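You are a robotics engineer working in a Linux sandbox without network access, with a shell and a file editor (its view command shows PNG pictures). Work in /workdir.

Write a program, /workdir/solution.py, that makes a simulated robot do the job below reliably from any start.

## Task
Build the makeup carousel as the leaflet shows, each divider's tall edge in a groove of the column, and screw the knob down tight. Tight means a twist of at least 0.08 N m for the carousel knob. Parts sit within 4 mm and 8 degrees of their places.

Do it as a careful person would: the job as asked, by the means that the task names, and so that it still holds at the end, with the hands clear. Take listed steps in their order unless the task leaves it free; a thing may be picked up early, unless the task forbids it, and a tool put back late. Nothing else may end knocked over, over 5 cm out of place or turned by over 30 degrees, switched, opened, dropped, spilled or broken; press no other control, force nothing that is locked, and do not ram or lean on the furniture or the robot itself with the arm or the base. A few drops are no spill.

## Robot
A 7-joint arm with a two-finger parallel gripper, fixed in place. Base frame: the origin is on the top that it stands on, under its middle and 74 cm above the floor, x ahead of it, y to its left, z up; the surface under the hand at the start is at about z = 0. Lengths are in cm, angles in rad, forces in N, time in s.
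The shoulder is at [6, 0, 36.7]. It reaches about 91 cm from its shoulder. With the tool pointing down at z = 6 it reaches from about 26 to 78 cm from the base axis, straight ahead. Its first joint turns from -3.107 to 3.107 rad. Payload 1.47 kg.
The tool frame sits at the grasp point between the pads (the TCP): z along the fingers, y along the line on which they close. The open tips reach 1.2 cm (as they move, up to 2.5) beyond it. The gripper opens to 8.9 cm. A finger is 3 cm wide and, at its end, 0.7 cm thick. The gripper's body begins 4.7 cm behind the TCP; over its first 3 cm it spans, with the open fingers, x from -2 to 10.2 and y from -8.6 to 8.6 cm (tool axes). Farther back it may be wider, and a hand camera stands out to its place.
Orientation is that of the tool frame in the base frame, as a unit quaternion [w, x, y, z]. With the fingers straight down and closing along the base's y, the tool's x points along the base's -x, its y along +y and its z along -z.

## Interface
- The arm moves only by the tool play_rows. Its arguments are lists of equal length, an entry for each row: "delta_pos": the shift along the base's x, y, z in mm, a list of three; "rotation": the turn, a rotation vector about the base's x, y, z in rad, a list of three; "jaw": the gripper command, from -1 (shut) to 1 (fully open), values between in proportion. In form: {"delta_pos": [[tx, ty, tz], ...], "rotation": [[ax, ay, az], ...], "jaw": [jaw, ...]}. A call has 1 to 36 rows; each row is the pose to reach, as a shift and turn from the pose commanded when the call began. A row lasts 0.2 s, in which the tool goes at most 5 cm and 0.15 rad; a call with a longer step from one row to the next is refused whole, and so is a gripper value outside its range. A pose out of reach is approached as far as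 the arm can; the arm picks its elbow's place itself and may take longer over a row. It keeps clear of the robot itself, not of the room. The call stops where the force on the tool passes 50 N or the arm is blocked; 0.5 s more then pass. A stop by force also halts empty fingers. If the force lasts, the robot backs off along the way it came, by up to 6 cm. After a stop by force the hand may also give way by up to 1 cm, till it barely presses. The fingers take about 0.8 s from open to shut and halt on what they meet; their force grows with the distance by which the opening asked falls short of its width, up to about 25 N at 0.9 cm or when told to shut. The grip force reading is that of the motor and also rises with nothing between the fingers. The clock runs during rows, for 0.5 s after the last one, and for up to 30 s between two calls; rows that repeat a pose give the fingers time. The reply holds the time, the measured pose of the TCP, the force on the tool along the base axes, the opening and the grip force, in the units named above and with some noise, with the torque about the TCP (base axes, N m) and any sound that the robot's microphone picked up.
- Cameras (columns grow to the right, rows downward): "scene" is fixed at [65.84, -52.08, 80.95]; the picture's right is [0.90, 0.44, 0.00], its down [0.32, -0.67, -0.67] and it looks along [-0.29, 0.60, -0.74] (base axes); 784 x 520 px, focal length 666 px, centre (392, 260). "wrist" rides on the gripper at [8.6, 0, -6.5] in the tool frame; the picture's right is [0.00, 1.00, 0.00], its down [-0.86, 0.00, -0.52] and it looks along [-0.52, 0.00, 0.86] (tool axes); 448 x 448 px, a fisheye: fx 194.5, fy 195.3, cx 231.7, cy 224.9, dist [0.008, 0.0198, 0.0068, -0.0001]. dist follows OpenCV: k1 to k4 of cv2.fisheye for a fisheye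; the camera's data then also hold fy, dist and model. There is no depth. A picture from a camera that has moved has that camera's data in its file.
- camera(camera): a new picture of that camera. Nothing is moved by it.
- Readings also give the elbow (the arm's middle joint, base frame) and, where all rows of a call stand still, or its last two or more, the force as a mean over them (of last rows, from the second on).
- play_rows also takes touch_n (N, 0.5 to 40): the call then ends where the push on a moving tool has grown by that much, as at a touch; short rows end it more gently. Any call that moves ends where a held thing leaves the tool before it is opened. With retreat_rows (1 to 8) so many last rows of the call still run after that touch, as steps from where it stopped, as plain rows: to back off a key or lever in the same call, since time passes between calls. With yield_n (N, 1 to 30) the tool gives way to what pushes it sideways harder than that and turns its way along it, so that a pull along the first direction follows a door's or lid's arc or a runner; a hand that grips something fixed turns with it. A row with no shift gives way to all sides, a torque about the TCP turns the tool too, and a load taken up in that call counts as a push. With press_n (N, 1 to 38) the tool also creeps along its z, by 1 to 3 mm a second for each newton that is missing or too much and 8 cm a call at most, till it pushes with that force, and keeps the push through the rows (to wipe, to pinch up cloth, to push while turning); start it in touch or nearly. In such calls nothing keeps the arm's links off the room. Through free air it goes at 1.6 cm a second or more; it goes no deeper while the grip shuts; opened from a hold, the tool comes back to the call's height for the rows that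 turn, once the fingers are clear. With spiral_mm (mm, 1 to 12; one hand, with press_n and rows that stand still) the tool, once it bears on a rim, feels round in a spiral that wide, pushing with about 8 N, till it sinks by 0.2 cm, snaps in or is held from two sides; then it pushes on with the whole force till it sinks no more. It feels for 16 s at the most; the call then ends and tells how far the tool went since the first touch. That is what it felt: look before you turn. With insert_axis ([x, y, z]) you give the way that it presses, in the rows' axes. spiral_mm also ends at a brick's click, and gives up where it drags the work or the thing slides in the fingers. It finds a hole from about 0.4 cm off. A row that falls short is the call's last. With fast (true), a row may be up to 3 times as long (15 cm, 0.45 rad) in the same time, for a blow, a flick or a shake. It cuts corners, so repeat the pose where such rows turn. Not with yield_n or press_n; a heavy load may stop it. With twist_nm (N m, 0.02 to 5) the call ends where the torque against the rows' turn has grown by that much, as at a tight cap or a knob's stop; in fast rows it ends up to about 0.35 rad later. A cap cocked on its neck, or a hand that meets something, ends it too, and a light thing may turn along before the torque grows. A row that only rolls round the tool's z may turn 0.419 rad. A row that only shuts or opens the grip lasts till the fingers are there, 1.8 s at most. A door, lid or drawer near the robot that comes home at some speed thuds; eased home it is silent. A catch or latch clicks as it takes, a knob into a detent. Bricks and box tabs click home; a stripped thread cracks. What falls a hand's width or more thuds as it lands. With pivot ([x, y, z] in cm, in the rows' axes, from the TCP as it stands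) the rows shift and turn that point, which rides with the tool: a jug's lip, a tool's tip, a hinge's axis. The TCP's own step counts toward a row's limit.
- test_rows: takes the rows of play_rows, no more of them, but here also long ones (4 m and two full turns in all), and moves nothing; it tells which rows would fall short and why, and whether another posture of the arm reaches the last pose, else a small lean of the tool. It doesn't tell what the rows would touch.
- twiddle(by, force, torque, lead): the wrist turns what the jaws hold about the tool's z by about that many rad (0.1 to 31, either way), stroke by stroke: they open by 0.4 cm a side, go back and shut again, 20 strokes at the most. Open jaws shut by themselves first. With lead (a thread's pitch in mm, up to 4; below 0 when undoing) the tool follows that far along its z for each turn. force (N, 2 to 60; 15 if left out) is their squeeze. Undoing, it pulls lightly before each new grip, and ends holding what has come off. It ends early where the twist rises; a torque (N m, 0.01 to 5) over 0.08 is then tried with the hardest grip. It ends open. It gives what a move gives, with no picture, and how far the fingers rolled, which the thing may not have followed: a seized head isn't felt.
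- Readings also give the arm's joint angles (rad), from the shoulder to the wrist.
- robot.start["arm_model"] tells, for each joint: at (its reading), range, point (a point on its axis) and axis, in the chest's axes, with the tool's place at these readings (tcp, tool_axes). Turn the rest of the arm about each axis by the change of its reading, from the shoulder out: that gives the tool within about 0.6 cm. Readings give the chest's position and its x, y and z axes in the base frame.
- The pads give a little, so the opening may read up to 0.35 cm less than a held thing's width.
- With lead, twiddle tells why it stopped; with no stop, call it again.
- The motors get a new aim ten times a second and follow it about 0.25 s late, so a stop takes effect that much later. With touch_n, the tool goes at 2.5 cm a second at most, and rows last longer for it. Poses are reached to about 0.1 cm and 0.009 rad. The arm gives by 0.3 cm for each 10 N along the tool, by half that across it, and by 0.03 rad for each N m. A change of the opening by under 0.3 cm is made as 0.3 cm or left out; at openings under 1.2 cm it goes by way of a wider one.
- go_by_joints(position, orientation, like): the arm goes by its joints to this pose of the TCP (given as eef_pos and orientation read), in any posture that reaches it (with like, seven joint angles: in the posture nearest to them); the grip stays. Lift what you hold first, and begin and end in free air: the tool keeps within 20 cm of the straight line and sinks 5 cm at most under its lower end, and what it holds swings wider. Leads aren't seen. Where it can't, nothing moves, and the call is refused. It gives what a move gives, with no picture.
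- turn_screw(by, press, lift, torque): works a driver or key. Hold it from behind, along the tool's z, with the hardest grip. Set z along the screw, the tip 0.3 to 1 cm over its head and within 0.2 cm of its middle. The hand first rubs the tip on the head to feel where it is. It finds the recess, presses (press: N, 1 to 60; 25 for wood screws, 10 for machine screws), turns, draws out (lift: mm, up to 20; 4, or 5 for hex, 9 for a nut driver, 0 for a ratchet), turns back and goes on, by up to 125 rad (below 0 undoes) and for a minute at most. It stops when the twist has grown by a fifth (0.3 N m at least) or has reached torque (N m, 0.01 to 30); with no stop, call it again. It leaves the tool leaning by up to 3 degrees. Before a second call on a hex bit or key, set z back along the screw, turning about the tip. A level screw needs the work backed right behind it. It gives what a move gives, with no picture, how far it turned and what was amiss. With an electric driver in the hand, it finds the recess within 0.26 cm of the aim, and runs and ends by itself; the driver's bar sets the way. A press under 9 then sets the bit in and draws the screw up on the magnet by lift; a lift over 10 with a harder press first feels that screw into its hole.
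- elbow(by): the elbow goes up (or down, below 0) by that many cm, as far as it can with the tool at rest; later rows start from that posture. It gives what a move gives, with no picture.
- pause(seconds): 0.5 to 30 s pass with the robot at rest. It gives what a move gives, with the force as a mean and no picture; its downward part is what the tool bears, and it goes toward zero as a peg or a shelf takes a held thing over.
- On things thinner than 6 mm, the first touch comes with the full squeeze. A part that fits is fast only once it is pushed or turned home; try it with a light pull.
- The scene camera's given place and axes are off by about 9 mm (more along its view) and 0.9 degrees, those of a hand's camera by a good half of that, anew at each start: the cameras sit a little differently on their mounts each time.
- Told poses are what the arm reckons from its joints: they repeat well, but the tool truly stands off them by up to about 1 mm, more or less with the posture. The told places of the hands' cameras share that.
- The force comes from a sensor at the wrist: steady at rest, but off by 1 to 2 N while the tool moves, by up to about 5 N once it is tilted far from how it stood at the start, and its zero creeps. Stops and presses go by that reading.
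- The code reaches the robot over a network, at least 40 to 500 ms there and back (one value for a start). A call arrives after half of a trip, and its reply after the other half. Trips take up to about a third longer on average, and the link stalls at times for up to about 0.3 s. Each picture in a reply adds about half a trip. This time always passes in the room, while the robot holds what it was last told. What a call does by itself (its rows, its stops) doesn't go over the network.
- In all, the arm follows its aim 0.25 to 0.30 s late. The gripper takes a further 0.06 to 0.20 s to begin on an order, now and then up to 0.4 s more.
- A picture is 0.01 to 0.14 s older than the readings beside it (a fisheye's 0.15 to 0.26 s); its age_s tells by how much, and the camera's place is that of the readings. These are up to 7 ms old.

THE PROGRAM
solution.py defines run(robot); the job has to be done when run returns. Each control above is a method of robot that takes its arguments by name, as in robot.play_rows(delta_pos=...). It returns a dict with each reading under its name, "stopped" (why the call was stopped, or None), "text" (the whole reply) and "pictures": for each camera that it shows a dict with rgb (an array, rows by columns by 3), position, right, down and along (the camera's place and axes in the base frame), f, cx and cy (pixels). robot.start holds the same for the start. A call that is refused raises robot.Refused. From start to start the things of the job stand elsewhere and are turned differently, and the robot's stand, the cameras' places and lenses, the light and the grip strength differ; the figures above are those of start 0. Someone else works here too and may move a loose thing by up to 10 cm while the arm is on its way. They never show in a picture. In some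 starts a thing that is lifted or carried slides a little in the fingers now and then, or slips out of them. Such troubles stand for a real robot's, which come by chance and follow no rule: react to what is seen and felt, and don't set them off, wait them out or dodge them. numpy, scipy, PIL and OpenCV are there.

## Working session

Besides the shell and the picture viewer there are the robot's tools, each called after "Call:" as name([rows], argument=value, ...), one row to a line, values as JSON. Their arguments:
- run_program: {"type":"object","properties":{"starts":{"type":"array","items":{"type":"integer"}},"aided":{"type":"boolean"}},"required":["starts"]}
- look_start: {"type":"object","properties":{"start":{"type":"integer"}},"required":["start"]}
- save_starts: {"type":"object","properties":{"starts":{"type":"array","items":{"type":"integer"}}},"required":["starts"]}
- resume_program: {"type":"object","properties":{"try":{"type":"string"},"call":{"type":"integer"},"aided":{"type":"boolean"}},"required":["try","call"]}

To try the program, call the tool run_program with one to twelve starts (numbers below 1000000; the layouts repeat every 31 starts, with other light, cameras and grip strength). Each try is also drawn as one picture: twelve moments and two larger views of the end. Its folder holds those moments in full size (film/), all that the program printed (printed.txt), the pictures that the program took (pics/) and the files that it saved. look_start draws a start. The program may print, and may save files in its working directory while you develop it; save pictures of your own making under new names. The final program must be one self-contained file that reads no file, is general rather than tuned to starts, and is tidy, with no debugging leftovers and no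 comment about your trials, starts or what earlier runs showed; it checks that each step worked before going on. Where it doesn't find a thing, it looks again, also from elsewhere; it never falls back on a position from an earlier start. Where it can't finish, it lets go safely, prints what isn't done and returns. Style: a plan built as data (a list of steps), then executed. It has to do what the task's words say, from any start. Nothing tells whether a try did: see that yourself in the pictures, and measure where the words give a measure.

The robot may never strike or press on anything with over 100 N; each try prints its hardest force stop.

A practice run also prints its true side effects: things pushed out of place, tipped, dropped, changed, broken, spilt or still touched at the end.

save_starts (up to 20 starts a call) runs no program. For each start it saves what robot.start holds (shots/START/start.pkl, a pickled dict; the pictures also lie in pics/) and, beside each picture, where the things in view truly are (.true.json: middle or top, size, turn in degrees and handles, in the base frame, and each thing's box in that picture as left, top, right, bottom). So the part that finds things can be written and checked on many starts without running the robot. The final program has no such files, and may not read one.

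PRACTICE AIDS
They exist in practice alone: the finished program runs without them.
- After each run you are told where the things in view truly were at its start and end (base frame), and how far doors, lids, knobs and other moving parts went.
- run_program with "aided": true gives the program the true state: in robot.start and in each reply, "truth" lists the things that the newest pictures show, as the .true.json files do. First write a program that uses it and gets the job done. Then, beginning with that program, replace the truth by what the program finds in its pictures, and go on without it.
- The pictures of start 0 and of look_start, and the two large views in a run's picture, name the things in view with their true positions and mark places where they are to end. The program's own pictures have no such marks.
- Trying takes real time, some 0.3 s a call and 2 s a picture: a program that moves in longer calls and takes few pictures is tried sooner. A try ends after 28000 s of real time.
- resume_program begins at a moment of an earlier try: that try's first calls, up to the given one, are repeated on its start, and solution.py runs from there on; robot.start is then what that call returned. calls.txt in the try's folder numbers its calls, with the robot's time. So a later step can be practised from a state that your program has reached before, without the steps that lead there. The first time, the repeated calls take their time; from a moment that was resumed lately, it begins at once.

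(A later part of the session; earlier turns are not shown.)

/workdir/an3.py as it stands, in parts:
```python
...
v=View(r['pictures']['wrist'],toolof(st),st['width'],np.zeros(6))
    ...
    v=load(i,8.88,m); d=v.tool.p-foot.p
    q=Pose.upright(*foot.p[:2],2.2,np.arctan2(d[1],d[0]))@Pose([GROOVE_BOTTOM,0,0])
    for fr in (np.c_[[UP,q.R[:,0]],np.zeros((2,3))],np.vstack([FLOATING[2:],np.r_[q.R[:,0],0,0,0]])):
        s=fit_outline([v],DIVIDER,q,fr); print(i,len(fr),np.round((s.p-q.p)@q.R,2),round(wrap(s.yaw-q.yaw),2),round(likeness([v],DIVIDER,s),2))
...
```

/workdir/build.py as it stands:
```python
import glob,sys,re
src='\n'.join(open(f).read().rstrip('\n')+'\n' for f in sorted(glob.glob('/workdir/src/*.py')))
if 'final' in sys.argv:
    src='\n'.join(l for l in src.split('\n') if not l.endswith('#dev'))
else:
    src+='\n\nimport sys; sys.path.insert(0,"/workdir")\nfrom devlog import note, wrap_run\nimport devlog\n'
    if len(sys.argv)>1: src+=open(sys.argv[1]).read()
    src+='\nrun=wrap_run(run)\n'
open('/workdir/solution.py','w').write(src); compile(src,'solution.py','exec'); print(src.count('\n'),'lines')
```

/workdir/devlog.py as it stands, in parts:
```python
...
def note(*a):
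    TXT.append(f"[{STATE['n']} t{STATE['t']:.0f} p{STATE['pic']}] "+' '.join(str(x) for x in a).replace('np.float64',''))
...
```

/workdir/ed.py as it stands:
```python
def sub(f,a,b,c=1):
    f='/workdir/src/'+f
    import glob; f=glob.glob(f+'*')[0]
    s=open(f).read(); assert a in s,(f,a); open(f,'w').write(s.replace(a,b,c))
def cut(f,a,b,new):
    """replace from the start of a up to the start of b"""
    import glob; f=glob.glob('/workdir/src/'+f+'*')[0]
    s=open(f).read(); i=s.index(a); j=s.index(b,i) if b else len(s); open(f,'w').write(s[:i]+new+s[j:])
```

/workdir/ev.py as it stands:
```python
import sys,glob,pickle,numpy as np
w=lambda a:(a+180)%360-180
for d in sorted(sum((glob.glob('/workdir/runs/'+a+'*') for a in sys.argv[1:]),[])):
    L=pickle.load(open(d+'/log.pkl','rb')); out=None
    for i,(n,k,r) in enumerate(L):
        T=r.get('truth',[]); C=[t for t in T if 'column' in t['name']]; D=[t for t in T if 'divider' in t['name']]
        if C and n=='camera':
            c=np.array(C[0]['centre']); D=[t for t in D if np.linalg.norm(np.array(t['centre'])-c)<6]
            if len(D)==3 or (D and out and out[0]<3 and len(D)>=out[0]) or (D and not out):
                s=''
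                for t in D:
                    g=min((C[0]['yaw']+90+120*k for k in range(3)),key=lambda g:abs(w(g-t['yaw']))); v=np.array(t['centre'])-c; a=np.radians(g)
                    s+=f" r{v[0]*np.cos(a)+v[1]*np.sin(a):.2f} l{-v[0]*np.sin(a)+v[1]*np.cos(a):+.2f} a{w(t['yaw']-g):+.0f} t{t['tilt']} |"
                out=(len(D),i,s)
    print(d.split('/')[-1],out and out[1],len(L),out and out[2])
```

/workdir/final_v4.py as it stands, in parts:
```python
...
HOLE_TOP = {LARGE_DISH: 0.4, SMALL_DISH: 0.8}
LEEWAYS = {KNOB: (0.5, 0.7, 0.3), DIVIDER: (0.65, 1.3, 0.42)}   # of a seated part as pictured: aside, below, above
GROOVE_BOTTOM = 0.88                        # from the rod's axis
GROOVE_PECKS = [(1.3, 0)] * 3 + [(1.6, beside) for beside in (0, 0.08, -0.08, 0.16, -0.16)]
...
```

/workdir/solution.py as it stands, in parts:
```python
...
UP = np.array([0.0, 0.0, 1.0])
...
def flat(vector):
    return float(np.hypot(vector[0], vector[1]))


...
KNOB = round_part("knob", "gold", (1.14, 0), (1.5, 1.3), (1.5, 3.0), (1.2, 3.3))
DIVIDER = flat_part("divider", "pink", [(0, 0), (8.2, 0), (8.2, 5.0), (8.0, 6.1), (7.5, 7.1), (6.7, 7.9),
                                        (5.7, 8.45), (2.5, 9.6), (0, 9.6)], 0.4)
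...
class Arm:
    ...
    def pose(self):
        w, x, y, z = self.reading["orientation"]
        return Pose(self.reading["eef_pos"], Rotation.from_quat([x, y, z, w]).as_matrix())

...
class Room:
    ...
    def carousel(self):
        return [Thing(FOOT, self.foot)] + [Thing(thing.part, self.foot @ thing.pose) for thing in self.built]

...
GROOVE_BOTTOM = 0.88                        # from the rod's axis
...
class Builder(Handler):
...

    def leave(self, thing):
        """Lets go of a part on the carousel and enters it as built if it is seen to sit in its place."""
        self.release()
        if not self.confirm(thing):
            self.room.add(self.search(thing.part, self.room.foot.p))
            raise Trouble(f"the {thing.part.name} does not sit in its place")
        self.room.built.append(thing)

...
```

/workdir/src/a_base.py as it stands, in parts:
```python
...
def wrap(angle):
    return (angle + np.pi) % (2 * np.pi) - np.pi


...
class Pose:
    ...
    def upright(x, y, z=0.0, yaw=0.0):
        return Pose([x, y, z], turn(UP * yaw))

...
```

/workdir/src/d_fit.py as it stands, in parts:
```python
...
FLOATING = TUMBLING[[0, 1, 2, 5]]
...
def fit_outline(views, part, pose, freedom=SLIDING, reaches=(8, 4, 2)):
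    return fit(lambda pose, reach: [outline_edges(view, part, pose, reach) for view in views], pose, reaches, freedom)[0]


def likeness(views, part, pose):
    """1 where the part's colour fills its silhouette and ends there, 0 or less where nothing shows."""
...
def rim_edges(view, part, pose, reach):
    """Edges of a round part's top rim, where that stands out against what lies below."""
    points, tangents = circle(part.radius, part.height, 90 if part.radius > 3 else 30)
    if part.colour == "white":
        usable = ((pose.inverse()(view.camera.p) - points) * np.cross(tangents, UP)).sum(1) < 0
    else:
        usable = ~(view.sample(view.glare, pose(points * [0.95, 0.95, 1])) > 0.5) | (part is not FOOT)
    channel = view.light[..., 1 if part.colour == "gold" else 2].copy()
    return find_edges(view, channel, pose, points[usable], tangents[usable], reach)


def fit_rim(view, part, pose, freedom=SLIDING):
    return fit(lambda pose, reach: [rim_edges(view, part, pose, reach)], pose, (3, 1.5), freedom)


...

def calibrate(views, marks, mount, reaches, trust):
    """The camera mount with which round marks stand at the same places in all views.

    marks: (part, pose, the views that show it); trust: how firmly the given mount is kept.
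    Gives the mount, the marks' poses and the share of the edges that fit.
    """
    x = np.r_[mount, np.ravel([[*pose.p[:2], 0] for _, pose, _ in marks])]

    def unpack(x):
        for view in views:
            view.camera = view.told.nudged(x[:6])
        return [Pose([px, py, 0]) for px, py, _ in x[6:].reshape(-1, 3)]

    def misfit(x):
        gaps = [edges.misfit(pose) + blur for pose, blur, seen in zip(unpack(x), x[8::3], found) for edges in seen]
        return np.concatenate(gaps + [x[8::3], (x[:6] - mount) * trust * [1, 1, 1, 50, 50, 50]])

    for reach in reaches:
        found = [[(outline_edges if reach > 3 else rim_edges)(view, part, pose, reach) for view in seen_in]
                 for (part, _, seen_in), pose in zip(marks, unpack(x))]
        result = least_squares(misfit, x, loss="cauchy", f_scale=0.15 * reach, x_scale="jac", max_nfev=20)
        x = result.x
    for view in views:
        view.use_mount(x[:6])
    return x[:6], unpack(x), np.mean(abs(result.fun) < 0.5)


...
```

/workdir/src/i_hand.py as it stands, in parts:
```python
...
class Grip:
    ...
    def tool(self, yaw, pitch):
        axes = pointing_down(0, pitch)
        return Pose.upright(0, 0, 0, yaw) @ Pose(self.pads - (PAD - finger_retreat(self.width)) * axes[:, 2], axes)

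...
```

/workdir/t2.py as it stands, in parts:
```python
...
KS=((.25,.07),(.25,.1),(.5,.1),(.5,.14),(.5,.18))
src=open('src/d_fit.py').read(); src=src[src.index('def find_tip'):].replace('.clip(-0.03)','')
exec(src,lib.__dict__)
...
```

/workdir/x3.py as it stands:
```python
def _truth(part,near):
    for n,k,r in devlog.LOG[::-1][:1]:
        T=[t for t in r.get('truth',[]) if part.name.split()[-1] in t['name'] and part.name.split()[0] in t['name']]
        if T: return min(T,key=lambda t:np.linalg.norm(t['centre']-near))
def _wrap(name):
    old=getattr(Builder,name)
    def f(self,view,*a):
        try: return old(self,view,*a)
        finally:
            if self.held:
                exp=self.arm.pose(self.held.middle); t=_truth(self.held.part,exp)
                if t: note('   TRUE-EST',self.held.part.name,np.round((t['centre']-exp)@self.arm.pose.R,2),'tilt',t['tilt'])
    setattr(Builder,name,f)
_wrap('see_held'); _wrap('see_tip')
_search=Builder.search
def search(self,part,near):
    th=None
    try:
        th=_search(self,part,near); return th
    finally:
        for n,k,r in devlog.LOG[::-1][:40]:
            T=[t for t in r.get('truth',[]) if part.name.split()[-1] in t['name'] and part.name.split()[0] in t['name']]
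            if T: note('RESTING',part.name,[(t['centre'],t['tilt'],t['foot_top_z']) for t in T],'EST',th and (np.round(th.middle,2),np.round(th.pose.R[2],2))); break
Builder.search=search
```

View /workdir/tmp/o.png

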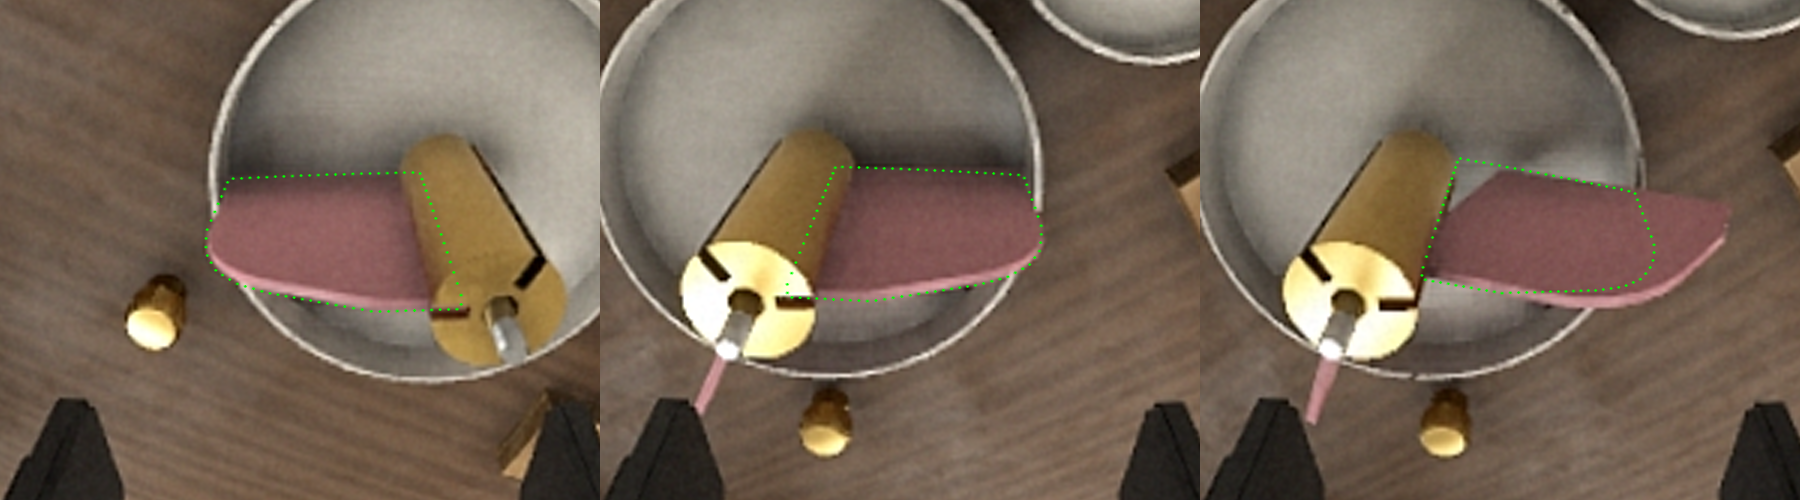

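```bash
cd /workdir && python - <<'E'
s=open('an3.py').read()
s=s.replace("""    q=Pose.upright(*foot.p[:2],2.2,np.arctan2(d[1],d[0]))@Pose([GROOVE_BOTTOM,0,0])
""","""    y=min(v.tool.yaw+np.array([1,-1])*np.pi/2,key=lambda y:abs(wrap(y-np.arctan2(d[1],d[0]))))
    q=Pose.upright(*v.tool.p[:2],2.2,y)@Pose([-4.1,0,0]); print('axis believed',np.round(q([-GROOVE_BOTTOM,0,0]),2),'yaw',round(np.degrees(y),1))
""")
open('an3.py','w').write(s)
E
python an3.py; grep -h "confirm\|carousel large\|   column" runs/045_start230/notes.txt | head -12; sed -n 195,216p runs/046_start407/calls.txt | tr '\n' ';'
```

```text
[ 0.342 -0.318 -0.422 -0.01  -0.013  0.003] [51.7337322  -2.56653644  0.        ] 0.8693877551020408
axis believed [51.79 -2.46  2.2 ] yaw 159.7
215 2 [0.17 0.   0.42] 0.0 0.79
215 3 [0.21 0.   0.12] 0.04 0.81
axis believed [51.78 -2.58  2.2 ] yaw -78.4
253 2 [ 0.   -0.    0.03] 0.0 0.82
253 3 [-0.01 -0.   -0.39] -0.05 0.85
axis believed [51.73 -2.49  2.2 ] yaw -82.6
387 2 [-0.53  0.    1.22] 0.0 0.4
387 3 [ 0.95  0.   -1.48] -0.23 0.57
[64 t128 p16] confirm large dish [0.   0.06 0.05] 0.96
[78 t155 p19] carousel large dish [-0.05 -0.    0.14] 1.0 0.96
[101 t191 p21] confirm column [ 0.    0.   -0.14] 0.77
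[117 t222 p24] carousel large dish [0.02 0.01 0.14] 1.0 0.89
[117 t222 p24]    column [-0.04  0.09  2.2 ] -0.2 0.94
[121 t226 p25] carousel large dish [ 0.06 -0.09  0.09] 1.0 0.88
[121 t226 p25]    column [-0.06  0.08  2.2 ] 0.4 0.92
[138 t258 p26] confirm divider [ 0.24 -0.   -0.01] 0.83
[155 t295 p29] carousel large dish [ 0.06 -0.08  0.12] 1.0 0.81
[155 t295 p29]    column [-0.01  0.11  2.2 ] -2.1 0.93
[159 t299 p30] carousel large dish [-0.   -0.12  0.09] 1.0 0.79
[159 t299 p30]    column [-0.01  0.1   2.2 ] 0.0 0.91
195 459.1 s play_rows;196 461.5 s play_rows;197 462.7 s play_rows;198 463.1 s camera;199 464.6 s play_rows;200 466.2 s play_rows;201 467.5 s play_rows;202 468.9 s play_rows;203 470.3 s play_rows;204 471.7 s play_rows;205 477.1 s play_rows;206 480.6 s play_rows;207 484.4 s play_rows;208 487.6 s play_rows;209 489.1 s play_rows;210 490.9 s play_rows;211 492.5 s play_rows;212 494.3 s play_rows;213 499.5 s play_rows;214 500.7 s play_rows;215 501.1 s camera;216 502.6 s play_rows;
```

```bash
cd /workdir && python - <<'E'
from ed import *
sub('j','''LEEWAYS = {KNOB: (0.5, 0.7, 0.3), DIVIDER: (0.65, 1.3, 0.42)}   # of a seated part as pictured: aside, below, above
''','')
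cut('j','''        if part.colour == "white":
            seen = fit_rim(view, part, fit_outline([view], part, pose), FLOATING[:3])[0]
        elif part is DIVIDER:''','    def leave(','''        return is_seated(view, part, pose)

''')
s=open('src/d_fit.py').read()
new='''def is_seated(view, part, pose):
    """Whether the view shows the part at that pose on the carousel."""
    if part is DIVIDER:     # its play in the groove must not be taken for height
        seen = fit_outline([view], part, pose, np.vstack([FLOATING[2:], np.r_[pose.R[:, 0], 0, 0, 0]]))
        aside, below, above, alike = 0.65, 1.3, 0.42, 0.65
        old = fit_outline([view], part, pose, np.c_[[UP, pose.R[:, 0]], np.zeros((2, 3))])  #dev
        note("   oldfit", np.round((old.p - pose.p) @ pose.R, 2), round(likeness([view], part, old), 2), "expected", np.round(pose.p, 2), round(np.degrees(pose.yaw), 1))  #dev
    elif part.colour == "white":
        seen = fit_rim(view, part, fit_outline([view], part, pose), FLOATING[:3])[0]
        aside, below, above, alike = 0.5, 0.7, 0.6, 0.2
    else:
        seen = fit_outline([view], part, pose, FLOATING[2:3])
        aside, below, above, alike = 0.5, 0.7, 0.3 if part is KNOB else 0.6, 0.2
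    note("confirm", part.name, np.round((seen.p - pose.p) @ pose.R, 2), round(wrap(seen.yaw - pose.yaw), 2), round(likeness([view], part, seen), 2))  #dev
    error = seen.p - pose.p
    return flat(error) < aside and -below < error[2] < above and likeness([view], part, seen) > alike


def calibrate('''
assert s.count('def calibrate(')==1
open('src/d_fit.py','w').write(s.replace('def calibrate(',new))
E
python build.py final && diff final_v3.py solution.py; cp solution.py final_v4.py; python build.py x3.py
```

```text
1928 lines
409a410,424
> def is_seated(view, part, pose):
>     """Whether the view shows the part at that pose on the carousel."""
>     if part is DIVIDER:     # its play in the groove must not be taken for height
>         seen = fit_outline([view], part, pose, np.vstack([FLOATING[2:], np.r_[pose.R[:, 0], 0, 0, 0]]))
>         aside, below, above, alike = 0.65, 1.3, 0.42, 0.65
>     elif part.colour == "white":
>         seen = fit_rim(view, part, fit_outline([view], part, pose), FLOATING[:3])[0]
>         aside, below, above, alike = 0.5, 0.7, 0.6, 0.2
>     else:
>         seen = fit_outline([view], part, pose, FLOATING[2:3])
>         aside, below, above, alike = 0.5, 0.7, 0.3 if part is KNOB else 0.6, 0.2
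>     error = seen.p - pose.p
>     return flat(error) < aside and -below < error[2] < above and likeness([view], part, seen) > alike
> 
> 
1249c1264,1267
<                 grasp.final = grip.builds and abs(pitch) < 0.5 and (thing.standing or thing.part.colour != "gold")
---
>                 if thing.part.colour == "gold":     # its place in the hand is seen by its top, which must face the camera
>                     grasp.final = thing.standing and abs(pitch) < 0.35
>                 else:
>                     grasp.final = grip.builds and abs(pitch) < 0.5
1621c1639
<             if share > 0.7 and risen < 0.25 and 0.3 < np.linalg.norm(pose.p - view.tool(held.p)) < 2.8:
---
>             if share > 0.82 and risen < 0.25 and 0.3 < np.linalg.norm(pose.p - view.tool(held.p)) < 2.8:
1648,1653c1666
<         if part.colour == "white":
<             seen = fit_rim(view, part, fit_outline([view], part, pose), FLOATING[:3])[0]
<         else:
<             seen = fit_outline([view], part, pose, np.c_[[UP, pose.R[:, 0]], np.zeros((2, 3))][:1 + (part is DIVIDER)])
<         error, leeway = seen.p - pose.p, {KNOB: 0.3, DIVIDER: 0.42}.get(part, 0.6)
<         return flat(error) < 0.5 and -0.7 < error[2] < leeway and likeness([view], part, seen) > 0.2
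---
>         return is_seated(view, part, pose)
1997 lines
```

Call:
run_program(starts=[407,409,440,443,461,463,464,448,451,459,439,442], aided=true)

```text
start 407: the program ran to its end; ended at 951 s after 366 calls; force stops 0; side effects: none; picture: runs/049_start407/film.png
truly, at the start (base frame, cm): carousel foot middle [51.8, -2.5, 7.1], turned 53.0 degrees; large carousel dish middle [29.1, 12.3, 1.4], turned 144.0 degrees; grooved column middle [45.9, 25.8, 5.0], turned 80.0 degrees; carousel divider middle [54.5, -22.6, 5.4], turned -132.0 degrees; carousel divider middle [58.3, -25.9, 5.4], turned -132.0 degrees; carousel divider middle [62.0, -29.2, 5.4], turned -132.0 degrees; small carousel dish middle [65.6, -13.7, 1.2], turned 140.0 degrees; carousel knob middle [36.4, -4.7, 1.7], turned -96.0 degrees; leaflet middle [69.8, 12.5, 13.3], turned -43.0 degrees
truly, at the end (base frame, cm): large carousel dish middle [51.8, -2.5, 3.2], turned 84.0 degrees; carousel divider middle [47.0, -0.8, 7.0], turned 160.0 degrees; carousel divider middle [52.6, -7.4, 7.0], turned -80.0 degrees; carousel divider middle [55.5, 0.8, 7.0], turned 42.0 degrees; small carousel dish middle [51.7, -2.5, 13.4], turned 118.0 degrees; carousel knob middle [51.8, -2.5, 14.7], turned 61.0 degrees; leaflet middle [69.9, 12.5, 13.3], turned -43.0 degrees; slotted block middle [58.2, -25.8, 1.1], turned -42.0 degrees
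put the column over the rod: it slipped out of the fingers
The carousel is built and its knob is tight.

start 409: the program ran to its end; ended at 726 s after 304 calls; force stops 0; side effects: none; picture: runs/049_start409/film.png
truly, at the start (base frame, cm): carousel foot middle [43.2, 0.7, 7.1], turned -151.0 degrees; large carousel dish middle [22.3, 8.8, 1.4], turned 135.0 degrees; grooved column middle [39.3, 25.5, 5.0], turned -127.0 degrees; carousel divider middle [47.1, -20.1, 5.4], turned -133.0 degrees; carousel divider middle [50.7, -23.5, 5.4], turned -133.0 degrees; carousel divider middle [54.3, -26.9, 5.4], turned -133.0 degrees; small carousel dish middle [31.0, -20.3, 1.2], turned 135.0 degrees; carousel knob middle [20.7, -9.0, 1.7], turned 59.0 degrees; slotted block middle [50.7, -23.5, 1.1], turned -43.0 degrees
truly, at the end (base frame, cm): large carousel dish middle [43.2, 0.7, 3.2], turned 49.0 degrees; carousel divider middle [38.3, 2.0, 7.0], turned 163.0 degrees; carousel divider middle [44.5, -4.2, 7.0], turned -75.0 degrees; carousel divider middle [46.7, 4.2, 7.0], turned 46.0 degrees; small carousel dish middle [43.1, 0.7, 13.4], turned -177.0 degrees; carousel knob middle [43.2, 0.7, 14.7], turned 74.0 degrees; slotted block middle [50.6, -23.4, 1.1], turned -44.0 degrees; leaflet middle [69.0, 10.6, 13.3], turned -46.0 degrees
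The carousel is built and its knob is tight.

start 440: the program ran to its end; ended at 769 s after 302 calls; force stops 0; side effects: none; picture: runs/049_start440/film.png
truly, at the start (base frame, cm): carousel foot middle [43.2, 0.7, 7.1], turned -151.0 degrees; large carousel dish middle [22.3, 8.8, 1.4], turned 135.0 degrees; grooved column middle [39.3, 25.5, 5.0], turned -127.0 degrees; carousel divider middle [47.1, -20.1, 5.4], turned -133.0 degrees; carousel divider middle [50.7, -23.5, 5.4], turned -133.0 degrees; carousel divider middle [54.3, -26.9, 5.4], turned -133.0 degrees; small carousel dish middle [31.0, -20.3, 1.2], turned 135.0 degrees; carousel knob middle [20.7, -9.0, 1.7], turned 59.0 degrees; slotted block middle [50.7, -23.5, 1.1], turned -43.0 degrees
truly, at the end (base frame, cm): large carousel dish middle [43.3, 0.7, 3.2], turned 49.0 degrees; carousel divider middle [38.4, 2.1, 7.0], turned 164.0 degrees; carousel divider middle [44.3, -4.2, 7.0], turned -77.0 degrees; carousel divider middle [46.8, 4.1, 7.0], turned 44.0 degrees; small carousel dish middle [43.2, 0.6, 13.4], turned 170.0 degrees; carousel knob middle [43.2, 0.7, 14.7], turned 86.0 degrees; slotted block middle [50.7, -23.5, 1.1], turned -43.0 degrees; leaflet middle [69.0, 10.6, 13.3], turned -46.0 degrees
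The carousel is built and its knob is tight.

start 443: the program ran to its end; ended at 770 s after 283 calls; force stops 0; side effects: none; picture: runs/049_start443/film.png
truly, at the start (base frame, cm): carousel foot middle [43.1, -14.1, 7.1], turned -44.0 degrees; large carousel dish middle [29.1, 3.5, 1.4], turned 140.0 degrees; grooved column middle [50.2, 2.3, 5.0], turned -26.0 degrees; carousel divider middle [53.0, -23.6, 5.4], turned -123.0 degrees; carousel divider middle [57.2, -26.2, 5.4], turned -123.0 degrees; carousel divider middle [61.4, -28.9, 5.4], turned -123.0 degrees; small carousel dish middle [69.3, -17.6, 1.2], turned -139.0 degrees; carousel knob middle [23.1, -12.6, 1.7], turned -15.0 degrees; slotted block middle [57.2, -26.2, 1.1], turned -33.0 degrees
truly, at the end (base frame, cm): large carousel dish middle [43.1, -14.2, 3.2], turned -171.0 degrees; carousel divider middle [43.8, -19.2, 7.0], turned -82.0 degrees; small carousel dish middle [43.1, -14.2, 13.4], turned 170.0 degrees; carousel knob middle [43.0, -14.2, 14.7], turned 17.0 degrees; slotted block middle [57.2, -26.3, 1.1], turned -32.0 degrees; leaflet middle [68.2, 9.9, 13.3], turned -45.0 degrees
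The carousel is built and its knob is tight.

start 461: the program ran to its end; ended at 708 s after 279 calls; force stops 0; side effects: none; picture: runs/049_start461/film.png
truly, at the start (base frame, cm): carousel foot middle [44.6, -1.0, 7.1], turned 90.0 degrees; large carousel dish middle [26.9, 19.2, 1.4], turned 121.0 degrees; grooved column middle [58.1, 12.7, 5.0], turned -148.0 degrees; carousel divider middle [51.1, -20.0, 5.4], turned -158.0 degrees; carousel divider middle [53.0, -24.6, 5.4], turned -158.0 degrees; carousel divider middle [54.9, -29.2, 5.4], turned -158.0 degrees; small carousel dish middle [63.9, -13.3, 1.2], turned 140.0 degrees; carousel knob middle [48.3, 21.6, 1.7], turned 137.0 degrees; slotted block middle [53.0, -24.6, 1.1], turned -68.0 degrees
truly, at the end (base frame, cm): large carousel dish middle [44.6, -0.9, 3.2], turned 105.0 degrees; carousel divider middle [39.7, -1.9, 7.0], turned -170.0 degrees; carousel divider middle [48.1, -4.7, 7.0], turned -48.0 degrees; small carousel dish middle [44.7, -0.9, 13.4], turned 160.0 degrees; carousel knob middle [44.6, -1.0, 14.7], turned -105.0 degrees; slotted block middle [53.0, -24.6, 1.1], turned -68.0 degrees
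The carousel is built and its knob is tight.

start 463: the program ran to its end; ended at 785 s after 321 calls; force stops 0; side effects: none; picture: runs/049_start463/film.png
truly, at the start (base frame, cm): carousel foot middle [42.4, 25.3, 7.1], turned 132.0 degrees; large carousel dish middle [30.8, 0.5, 1.4], turned -163.0 degrees; grooved column middle [28.0, 32.0, 5.0], turned -32.0 degrees; carousel divider middle [62.2, 29.9, 5.4], turned -48.0 degrees; carousel divider middle [65.9, 33.2, 5.4], turned -48.0 degrees; carousel divider middle [69.6, 36.6, 5.4], turned -48.0 degrees; small carousel dish middle [54.8, 46.8, 1.2], turned 4.0 degrees; carousel knob middle [20.8, 26.4, 1.7], turned -115.0 degrees
truly, at the end (base frame, cm): large carousel dish middle [42.3, 25.3, 3.2], turned -149.0 degrees; carousel divider middle [37.4, 23.9, 7.0], turned -164.0 degrees; carousel divider middle [45.9, 21.8, 7.0], turned -44.0 degrees; carousel divider middle [43.5, 30.1, 7.0], turned 75.0 degrees; small carousel dish middle [42.3, 25.3, 13.4], turned -3.0 degrees; carousel knob middle [42.3, 25.3, 14.7], turned -3.0 degrees; leaflet middle [20.9, 47.7, 13.3], turned 49.0 degrees; slotted block middle [65.3, 32.7, 1.1], turned 42.0 degrees
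put the large dish over the rod: the large dish was no longer where it had been
The carousel is built and its knob is tight.

start 464: the program ran to its end; ended at 844 s after 323 calls; force stops 0; side effects: none; picture: runs/049_start464/film.png
truly, at the start (base frame, cm): carousel foot middle [37.7, 8.0, 7.1], turned 160.0 degrees; large carousel dish middle [15.8, 21.8, 1.4], turned 134.0 degrees; grooved column middle [33.7, 39.3, 5.0], turned 57.0 degrees; carousel divider middle [35.9, -18.1, 5.4], turned -141.0 degrees; carousel divider middle [39.1, -22.0, 5.4], turned -141.0 degrees; carousel divider middle [42.2, -25.9, 5.4], turned -141.0 degrees; small carousel dish middle [56.3, -9.6, 1.2], turned 66.0 degrees; carousel knob middle [45.8, 19.4, 1.7], turned -81.0 degrees; leaflet middle [58.6, 27.5, 13.3], turned -45.0 degrees; slotted block middle [39.1, -22.0, 1.1], turned -51.0 degrees
truly, at the end (base frame, cm): large carousel dish middle [37.6, 8.0, 3.2], turned 64.0 degrees; grooved column middle [37.6, 8.0, 7.2], turned -116.0 degrees; carousel divider middle [33.4, 5.2, 7.0], turned -147.0 degrees; carousel divider middle [42.1, 5.8, 7.0], turned -26.0 degrees; small carousel dish middle [37.6, 8.0, 13.4], turned 80.0 degrees; carousel knob middle [37.7, 8.0, 14.7], turned -61.0 degrees; leaflet middle [58.6, 27.5, 13.3], turned -45.0 degrees; slotted block middle [39.1, -22.0, 1.1], turned -51.0 degrees
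The carousel is built and its knob is tight.

start 448: the program ran to its end; ended at 779 s after 313 calls; force stops 0; side effects: none; picture: runs/049_start448/film.png
truly, at the start (base frame, cm): carousel foot middle [53.1, 8.7, 7.1], turned -26.0 degrees; large carousel dish middle [25.4, 16.7, 1.4], turned 154.0 degrees; grooved column middle [38.2, -6.6, 5.0], turned -100.0 degrees; carousel divider middle [50.0, -14.3, 5.4], turned -151.0 degrees; carousel divider middle [52.4, -18.6, 5.4], turned -151.0 degrees; carousel divider middle [54.9, -23.0, 5.4], turned -151.0 degrees; small carousel dish middle [74.0, -12.7, 1.2], turned -177.0 degrees; carousel knob middle [57.5, -9.6, 1.7], turned -32.0 degrees; leaflet middle [69.9, 21.7, 13.3], turned -44.0 degrees; slotted block middle [52.4, -18.6, 1.1], turned -61.0 degrees
truly, at the end (base frame, cm): large carousel dish middle [53.1, 8.7, 3.2], turned 125.0 degrees; carousel divider middle [48.5, 6.6, 7.0], turned -154.0 degrees; carousel divider middle [57.1, 5.7, 7.0], turned -38.0 degrees; small carousel dish middle [53.1, 8.7, 13.4], turned -161.0 degrees; carousel knob middle [53.1, 8.7, 14.7], turned -26.0 degrees; leaflet middle [69.9, 21.7, 13.3], turned -44.0 degrees; slotted block middle [52.5, -18.6, 1.1], turned -60.0 degrees
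The carousel is built and its knob is tight.

start 451: the program ran to its end; ended at 718 s after 291 calls; force stops 0; side effects: none; picture: runs/049_start451/film.png
truly, at the start (base frame, cm): carousel foot middle [41.1, -0.5, 7.1], turned -133.0 degrees; large carousel dish middle [25.5, 12.2, 1.4], turned 142.0 degrees; grooved column middle [41.3, 23.2, 5.0], turned 42.0 degrees; carousel divider middle [50.4, -18.7, 5.4], turned -100.0 degrees; carousel divider middle [55.3, -19.6, 5.4], turned -100.0 degrees; carousel divider middle [60.2, -20.5, 5.4], turned -100.0 degrees; small carousel dish middle [67.8, -7.9, 1.2], turned 98.0 degrees; carousel knob middle [50.3, 12.1, 1.7], turned 89.0 degrees; slotted block middle [55.3, -19.6, 1.1], turned -10.0 degrees; leaflet middle [69.3, 22.7, 13.3], turned -42.0 degrees
truly, at the end (base frame, cm): large carousel dish middle [41.1, -0.6, 3.2], turned 143.0 degrees; grooved column middle [41.1, -0.5, 7.2], turned 74.0 degrees; carousel divider middle [42.2, -5.4, 7.0], turned -77.0 degrees; carousel divider middle [44.7, 2.9, 7.0], turned 44.0 degrees; small carousel dish middle [41.1, -0.5, 13.4], turned 115.0 degrees; carousel knob middle [41.1, -0.5, 14.7], turned 3.0 degrees; slotted block middle [55.4, -19.6, 1.1], turned -10.0 degrees
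The carousel is built and its knob is tight.

start 459: the program ran to its end; ended at 683 s after 288 calls; force stops 0; side effects: none; picture: runs/049_start459/film.png
truly, at the start (base frame, cm): carousel foot middle [35.5, 34.1, 7.1], turned 39.0 degrees; large carousel dish middle [29.0, 7.5, 1.4], turned -168.0 degrees; grooved column middle [29.2, 51.5, 5.0], turned -140.0 degrees; carousel divider middle [54.2, 38.6, 5.4], turned -22.0 degrees; carousel divider middle [56.1, 43.2, 5.4], turned -22.0 degrees; carousel divider middle [57.9, 47.9, 5.4], turned -22.0 degrees; small carousel dish middle [44.9, 52.8, 1.2], turned 129.0 degrees; carousel knob middle [43.7, 21.7, 1.7], turned 77.0 degrees; leaflet middle [11.4, 55.1, 13.3], turned 45.0 degrees; slotted block middle [56.1, 43.2, 1.1], turned 68.0 degrees
truly, at the end (base frame, cm): large carousel dish middle [35.5, 34.1, 3.2], turned -169.0 degrees; carousel divider middle [33.4, 29.5, 7.0], turned -114.0 degrees; carousel divider middle [32.6, 38.2, 7.0], turned 125.0 degrees; carousel divider middle [40.5, 34.3, 7.0], turned 3.0 degrees; small carousel dish middle [35.5, 34.1, 13.4], turned 133.0 degrees; carousel knob middle [35.5, 34.0, 14.7], turned -179.0 degrees; leaflet middle [11.4, 55.1, 13.3], turned 45.0 degrees; slotted block middle [56.1, 43.3, 1.1], turned 68.0 degrees
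The carousel is built and its knob is tight.

start 439: the program ran to its end; ended at 732 s after 322 calls; force stops 0; side effects: none; picture: runs/049_start439/film.png
truly, at the start (base frame, cm): carousel foot middle [33.7, -32.6, 7.1], turned -128.0 degrees; large carousel dish middle [27.9, -6.0, 1.4], turned 126.0 degrees; grooved column middle [50.4, -3.6, 5.0], turned 68.0 degrees; carousel divider middle [16.5, -39.8, 5.4], turned 164.0 degrees; carousel divider middle [15.2, -44.6, 5.4], turned 164.0 degrees; carousel divider middle [13.8, -49.4, 5.4], turned 164.0 degrees; small carousel dish middle [42.6, -57.1, 1.2], turned 10.0 degrees; carousel knob middle [46.5, -18.0, 1.7], turned 84.0 degrees; leaflet middle [64.1, -35.0, 13.3], turned -89.0 degrees; slotted block middle [15.2, -44.6, 1.1], turned -106.0 degrees
truly, at the end (base frame, cm): large carousel dish middle [33.6, -32.5, 3.2], turned 86.0 degrees; carousel divider middle [31.7, -27.8, 7.0], turned 112.0 degrees; carousel divider middle [30.6, -36.5, 7.0], turned -126.0 degrees; carousel divider middle [38.6, -33.1, 7.0], turned -7.0 degrees; small carousel dish middle [33.6, -32.5, 13.4], turned 27.0 degrees; carousel knob middle [33.7, -32.5, 14.7], turned -142.0 degrees; slotted block middle [15.2, -44.6, 1.1], turned -106.0 degrees; leaflet middle [64.1, -35.0, 13.3], turned -89.0 degrees
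set the knob on the rod: the knob was no longer where it had been
The carousel is built and its knob is tight.

start 442: the program ran to its end; ended at 765 s after 318 calls; force stops 0; side effects: none; picture: runs/049_start442/film.png
truly, at the start (base frame, cm): carousel foot middle [47.3, 3.3, 7.1], turned 83.0 degrees; large carousel dish middle [24.4, 15.4, 1.4], turned -176.0 degrees; grooved column middle [29.4, 33.8, 5.0], turned -142.0 degrees; carousel divider middle [69.0, 15.7, 5.4], turned -86.0 degrees; carousel divider middle [74.0, 16.0, 5.4], turned -86.0 degrees; carousel divider middle [79.0, 16.3, 5.4], turned -86.0 degrees; small carousel dish middle [45.6, 30.3, 1.2], turned 30.0 degrees; carousel knob middle [66.6, 4.9, 1.7], turned 69.0 degrees
truly, at the end (base frame, cm): large carousel dish middle [47.3, 3.3, 3.2], turned 144.0 degrees; carousel divider middle [42.4, 4.4, 7.0], turned 167.0 degrees; carousel divider middle [48.8, -1.6, 7.0], turned -73.0 degrees; carousel divider middle [50.6, 7.0, 7.0], turned 49.0 degrees; small carousel dish middle [47.3, 3.2, 13.4], turned -8.0 degrees; carousel knob middle [47.3, 3.3, 14.7], turned 72.0 degrees
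set the knob on the rod: the knob was no longer where it had been
The carousel is built and its knob is tight.
```

```bash
cd /workdir && cp final_v4.py solution.py && python -c "import ast;ast.parse(open('solution.py').read())" && wc -l solution.py && grep -n "devlog\|truth\|open(" solution.py | head; python ev.py 049 | tail -60
```

```text
1928 solution.py
049_start407 366 367  r4.99 l-0.25 a-3 t0 | r4.98 l-0.23 a-3 t0 | r5.03 l-0.18 a-1 t0 |
049_start409 304 305  r5.00 l-0.20 a-3 t0 | r5.00 l+0.02 a-1 t0 | r5.09 l-0.09 a+0 t0 |
049_start439 322 323  r5.07 l+0.00 a+0 t0 | r5.00 l+0.10 a+2 t0 | r5.03 l+0.10 a+1 t0 |
049_start440 302 303  r4.90 l-0.05 a+0 t0 | r5.04 l-0.02 a-1 t0 | r5.02 l-0.12 a+0 t0 |
049_start442 318 319  r5.02 l-0.14 a-2 t0 | r5.12 l-0.18 a-2 t0 | r4.96 l-0.06 a+0 t0 |
049_start443 283 284  r4.98 l-0.04 a+0 t0 | r5.06 l+0.10 a+0 t0 | r4.98 l+0.04 a+1 t0 |
049_start448 313 314  r5.06 l+0.05 a+2 t0 | r5.02 l+0.03 a+1 t0 | r5.00 l-0.08 a-2 t0 |
049_start451 291 292  r5.03 l-0.12 a-2 t0 | r5.02 l-0.12 a-1 t0 | r4.95 l-0.06 a+0 t0 |
049_start459 288 289  r4.92 l+0.18 a+2 t0 | r5.05 l-0.03 a+1 t0 | r5.11 l-0.06 a-1 t0 |
049_start461 279 280  r5.10 l-0.15 a-3 t0 | r5.00 l+0.06 a+0 t0 | r5.10 l-0.10 a-1 t0 |
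049_start463 321 322  r5.07 l-0.01 a+1 t0 | r4.95 l+0.14 a+1 t0 | r5.04 l+0.11 a+0 t0 |
049_start464 323 324  r5.05 l-0.03 a-1 t0 | r5.01 l-0.05 a+0 t0 | r5.01 l-0.00 a+0 t0 |
```

```bash
cd /workdir && ls runs | tail -20
```

```text
046_start415
046_start418
046_start421
046_start422
046_start426
046_start427
047_start407
048_start409
049_start407
049_start409
049_start439
049_start440
049_start442
049_start443
049_start448
049_start451
049_start459
049_start461
049_start463
049_start464
```

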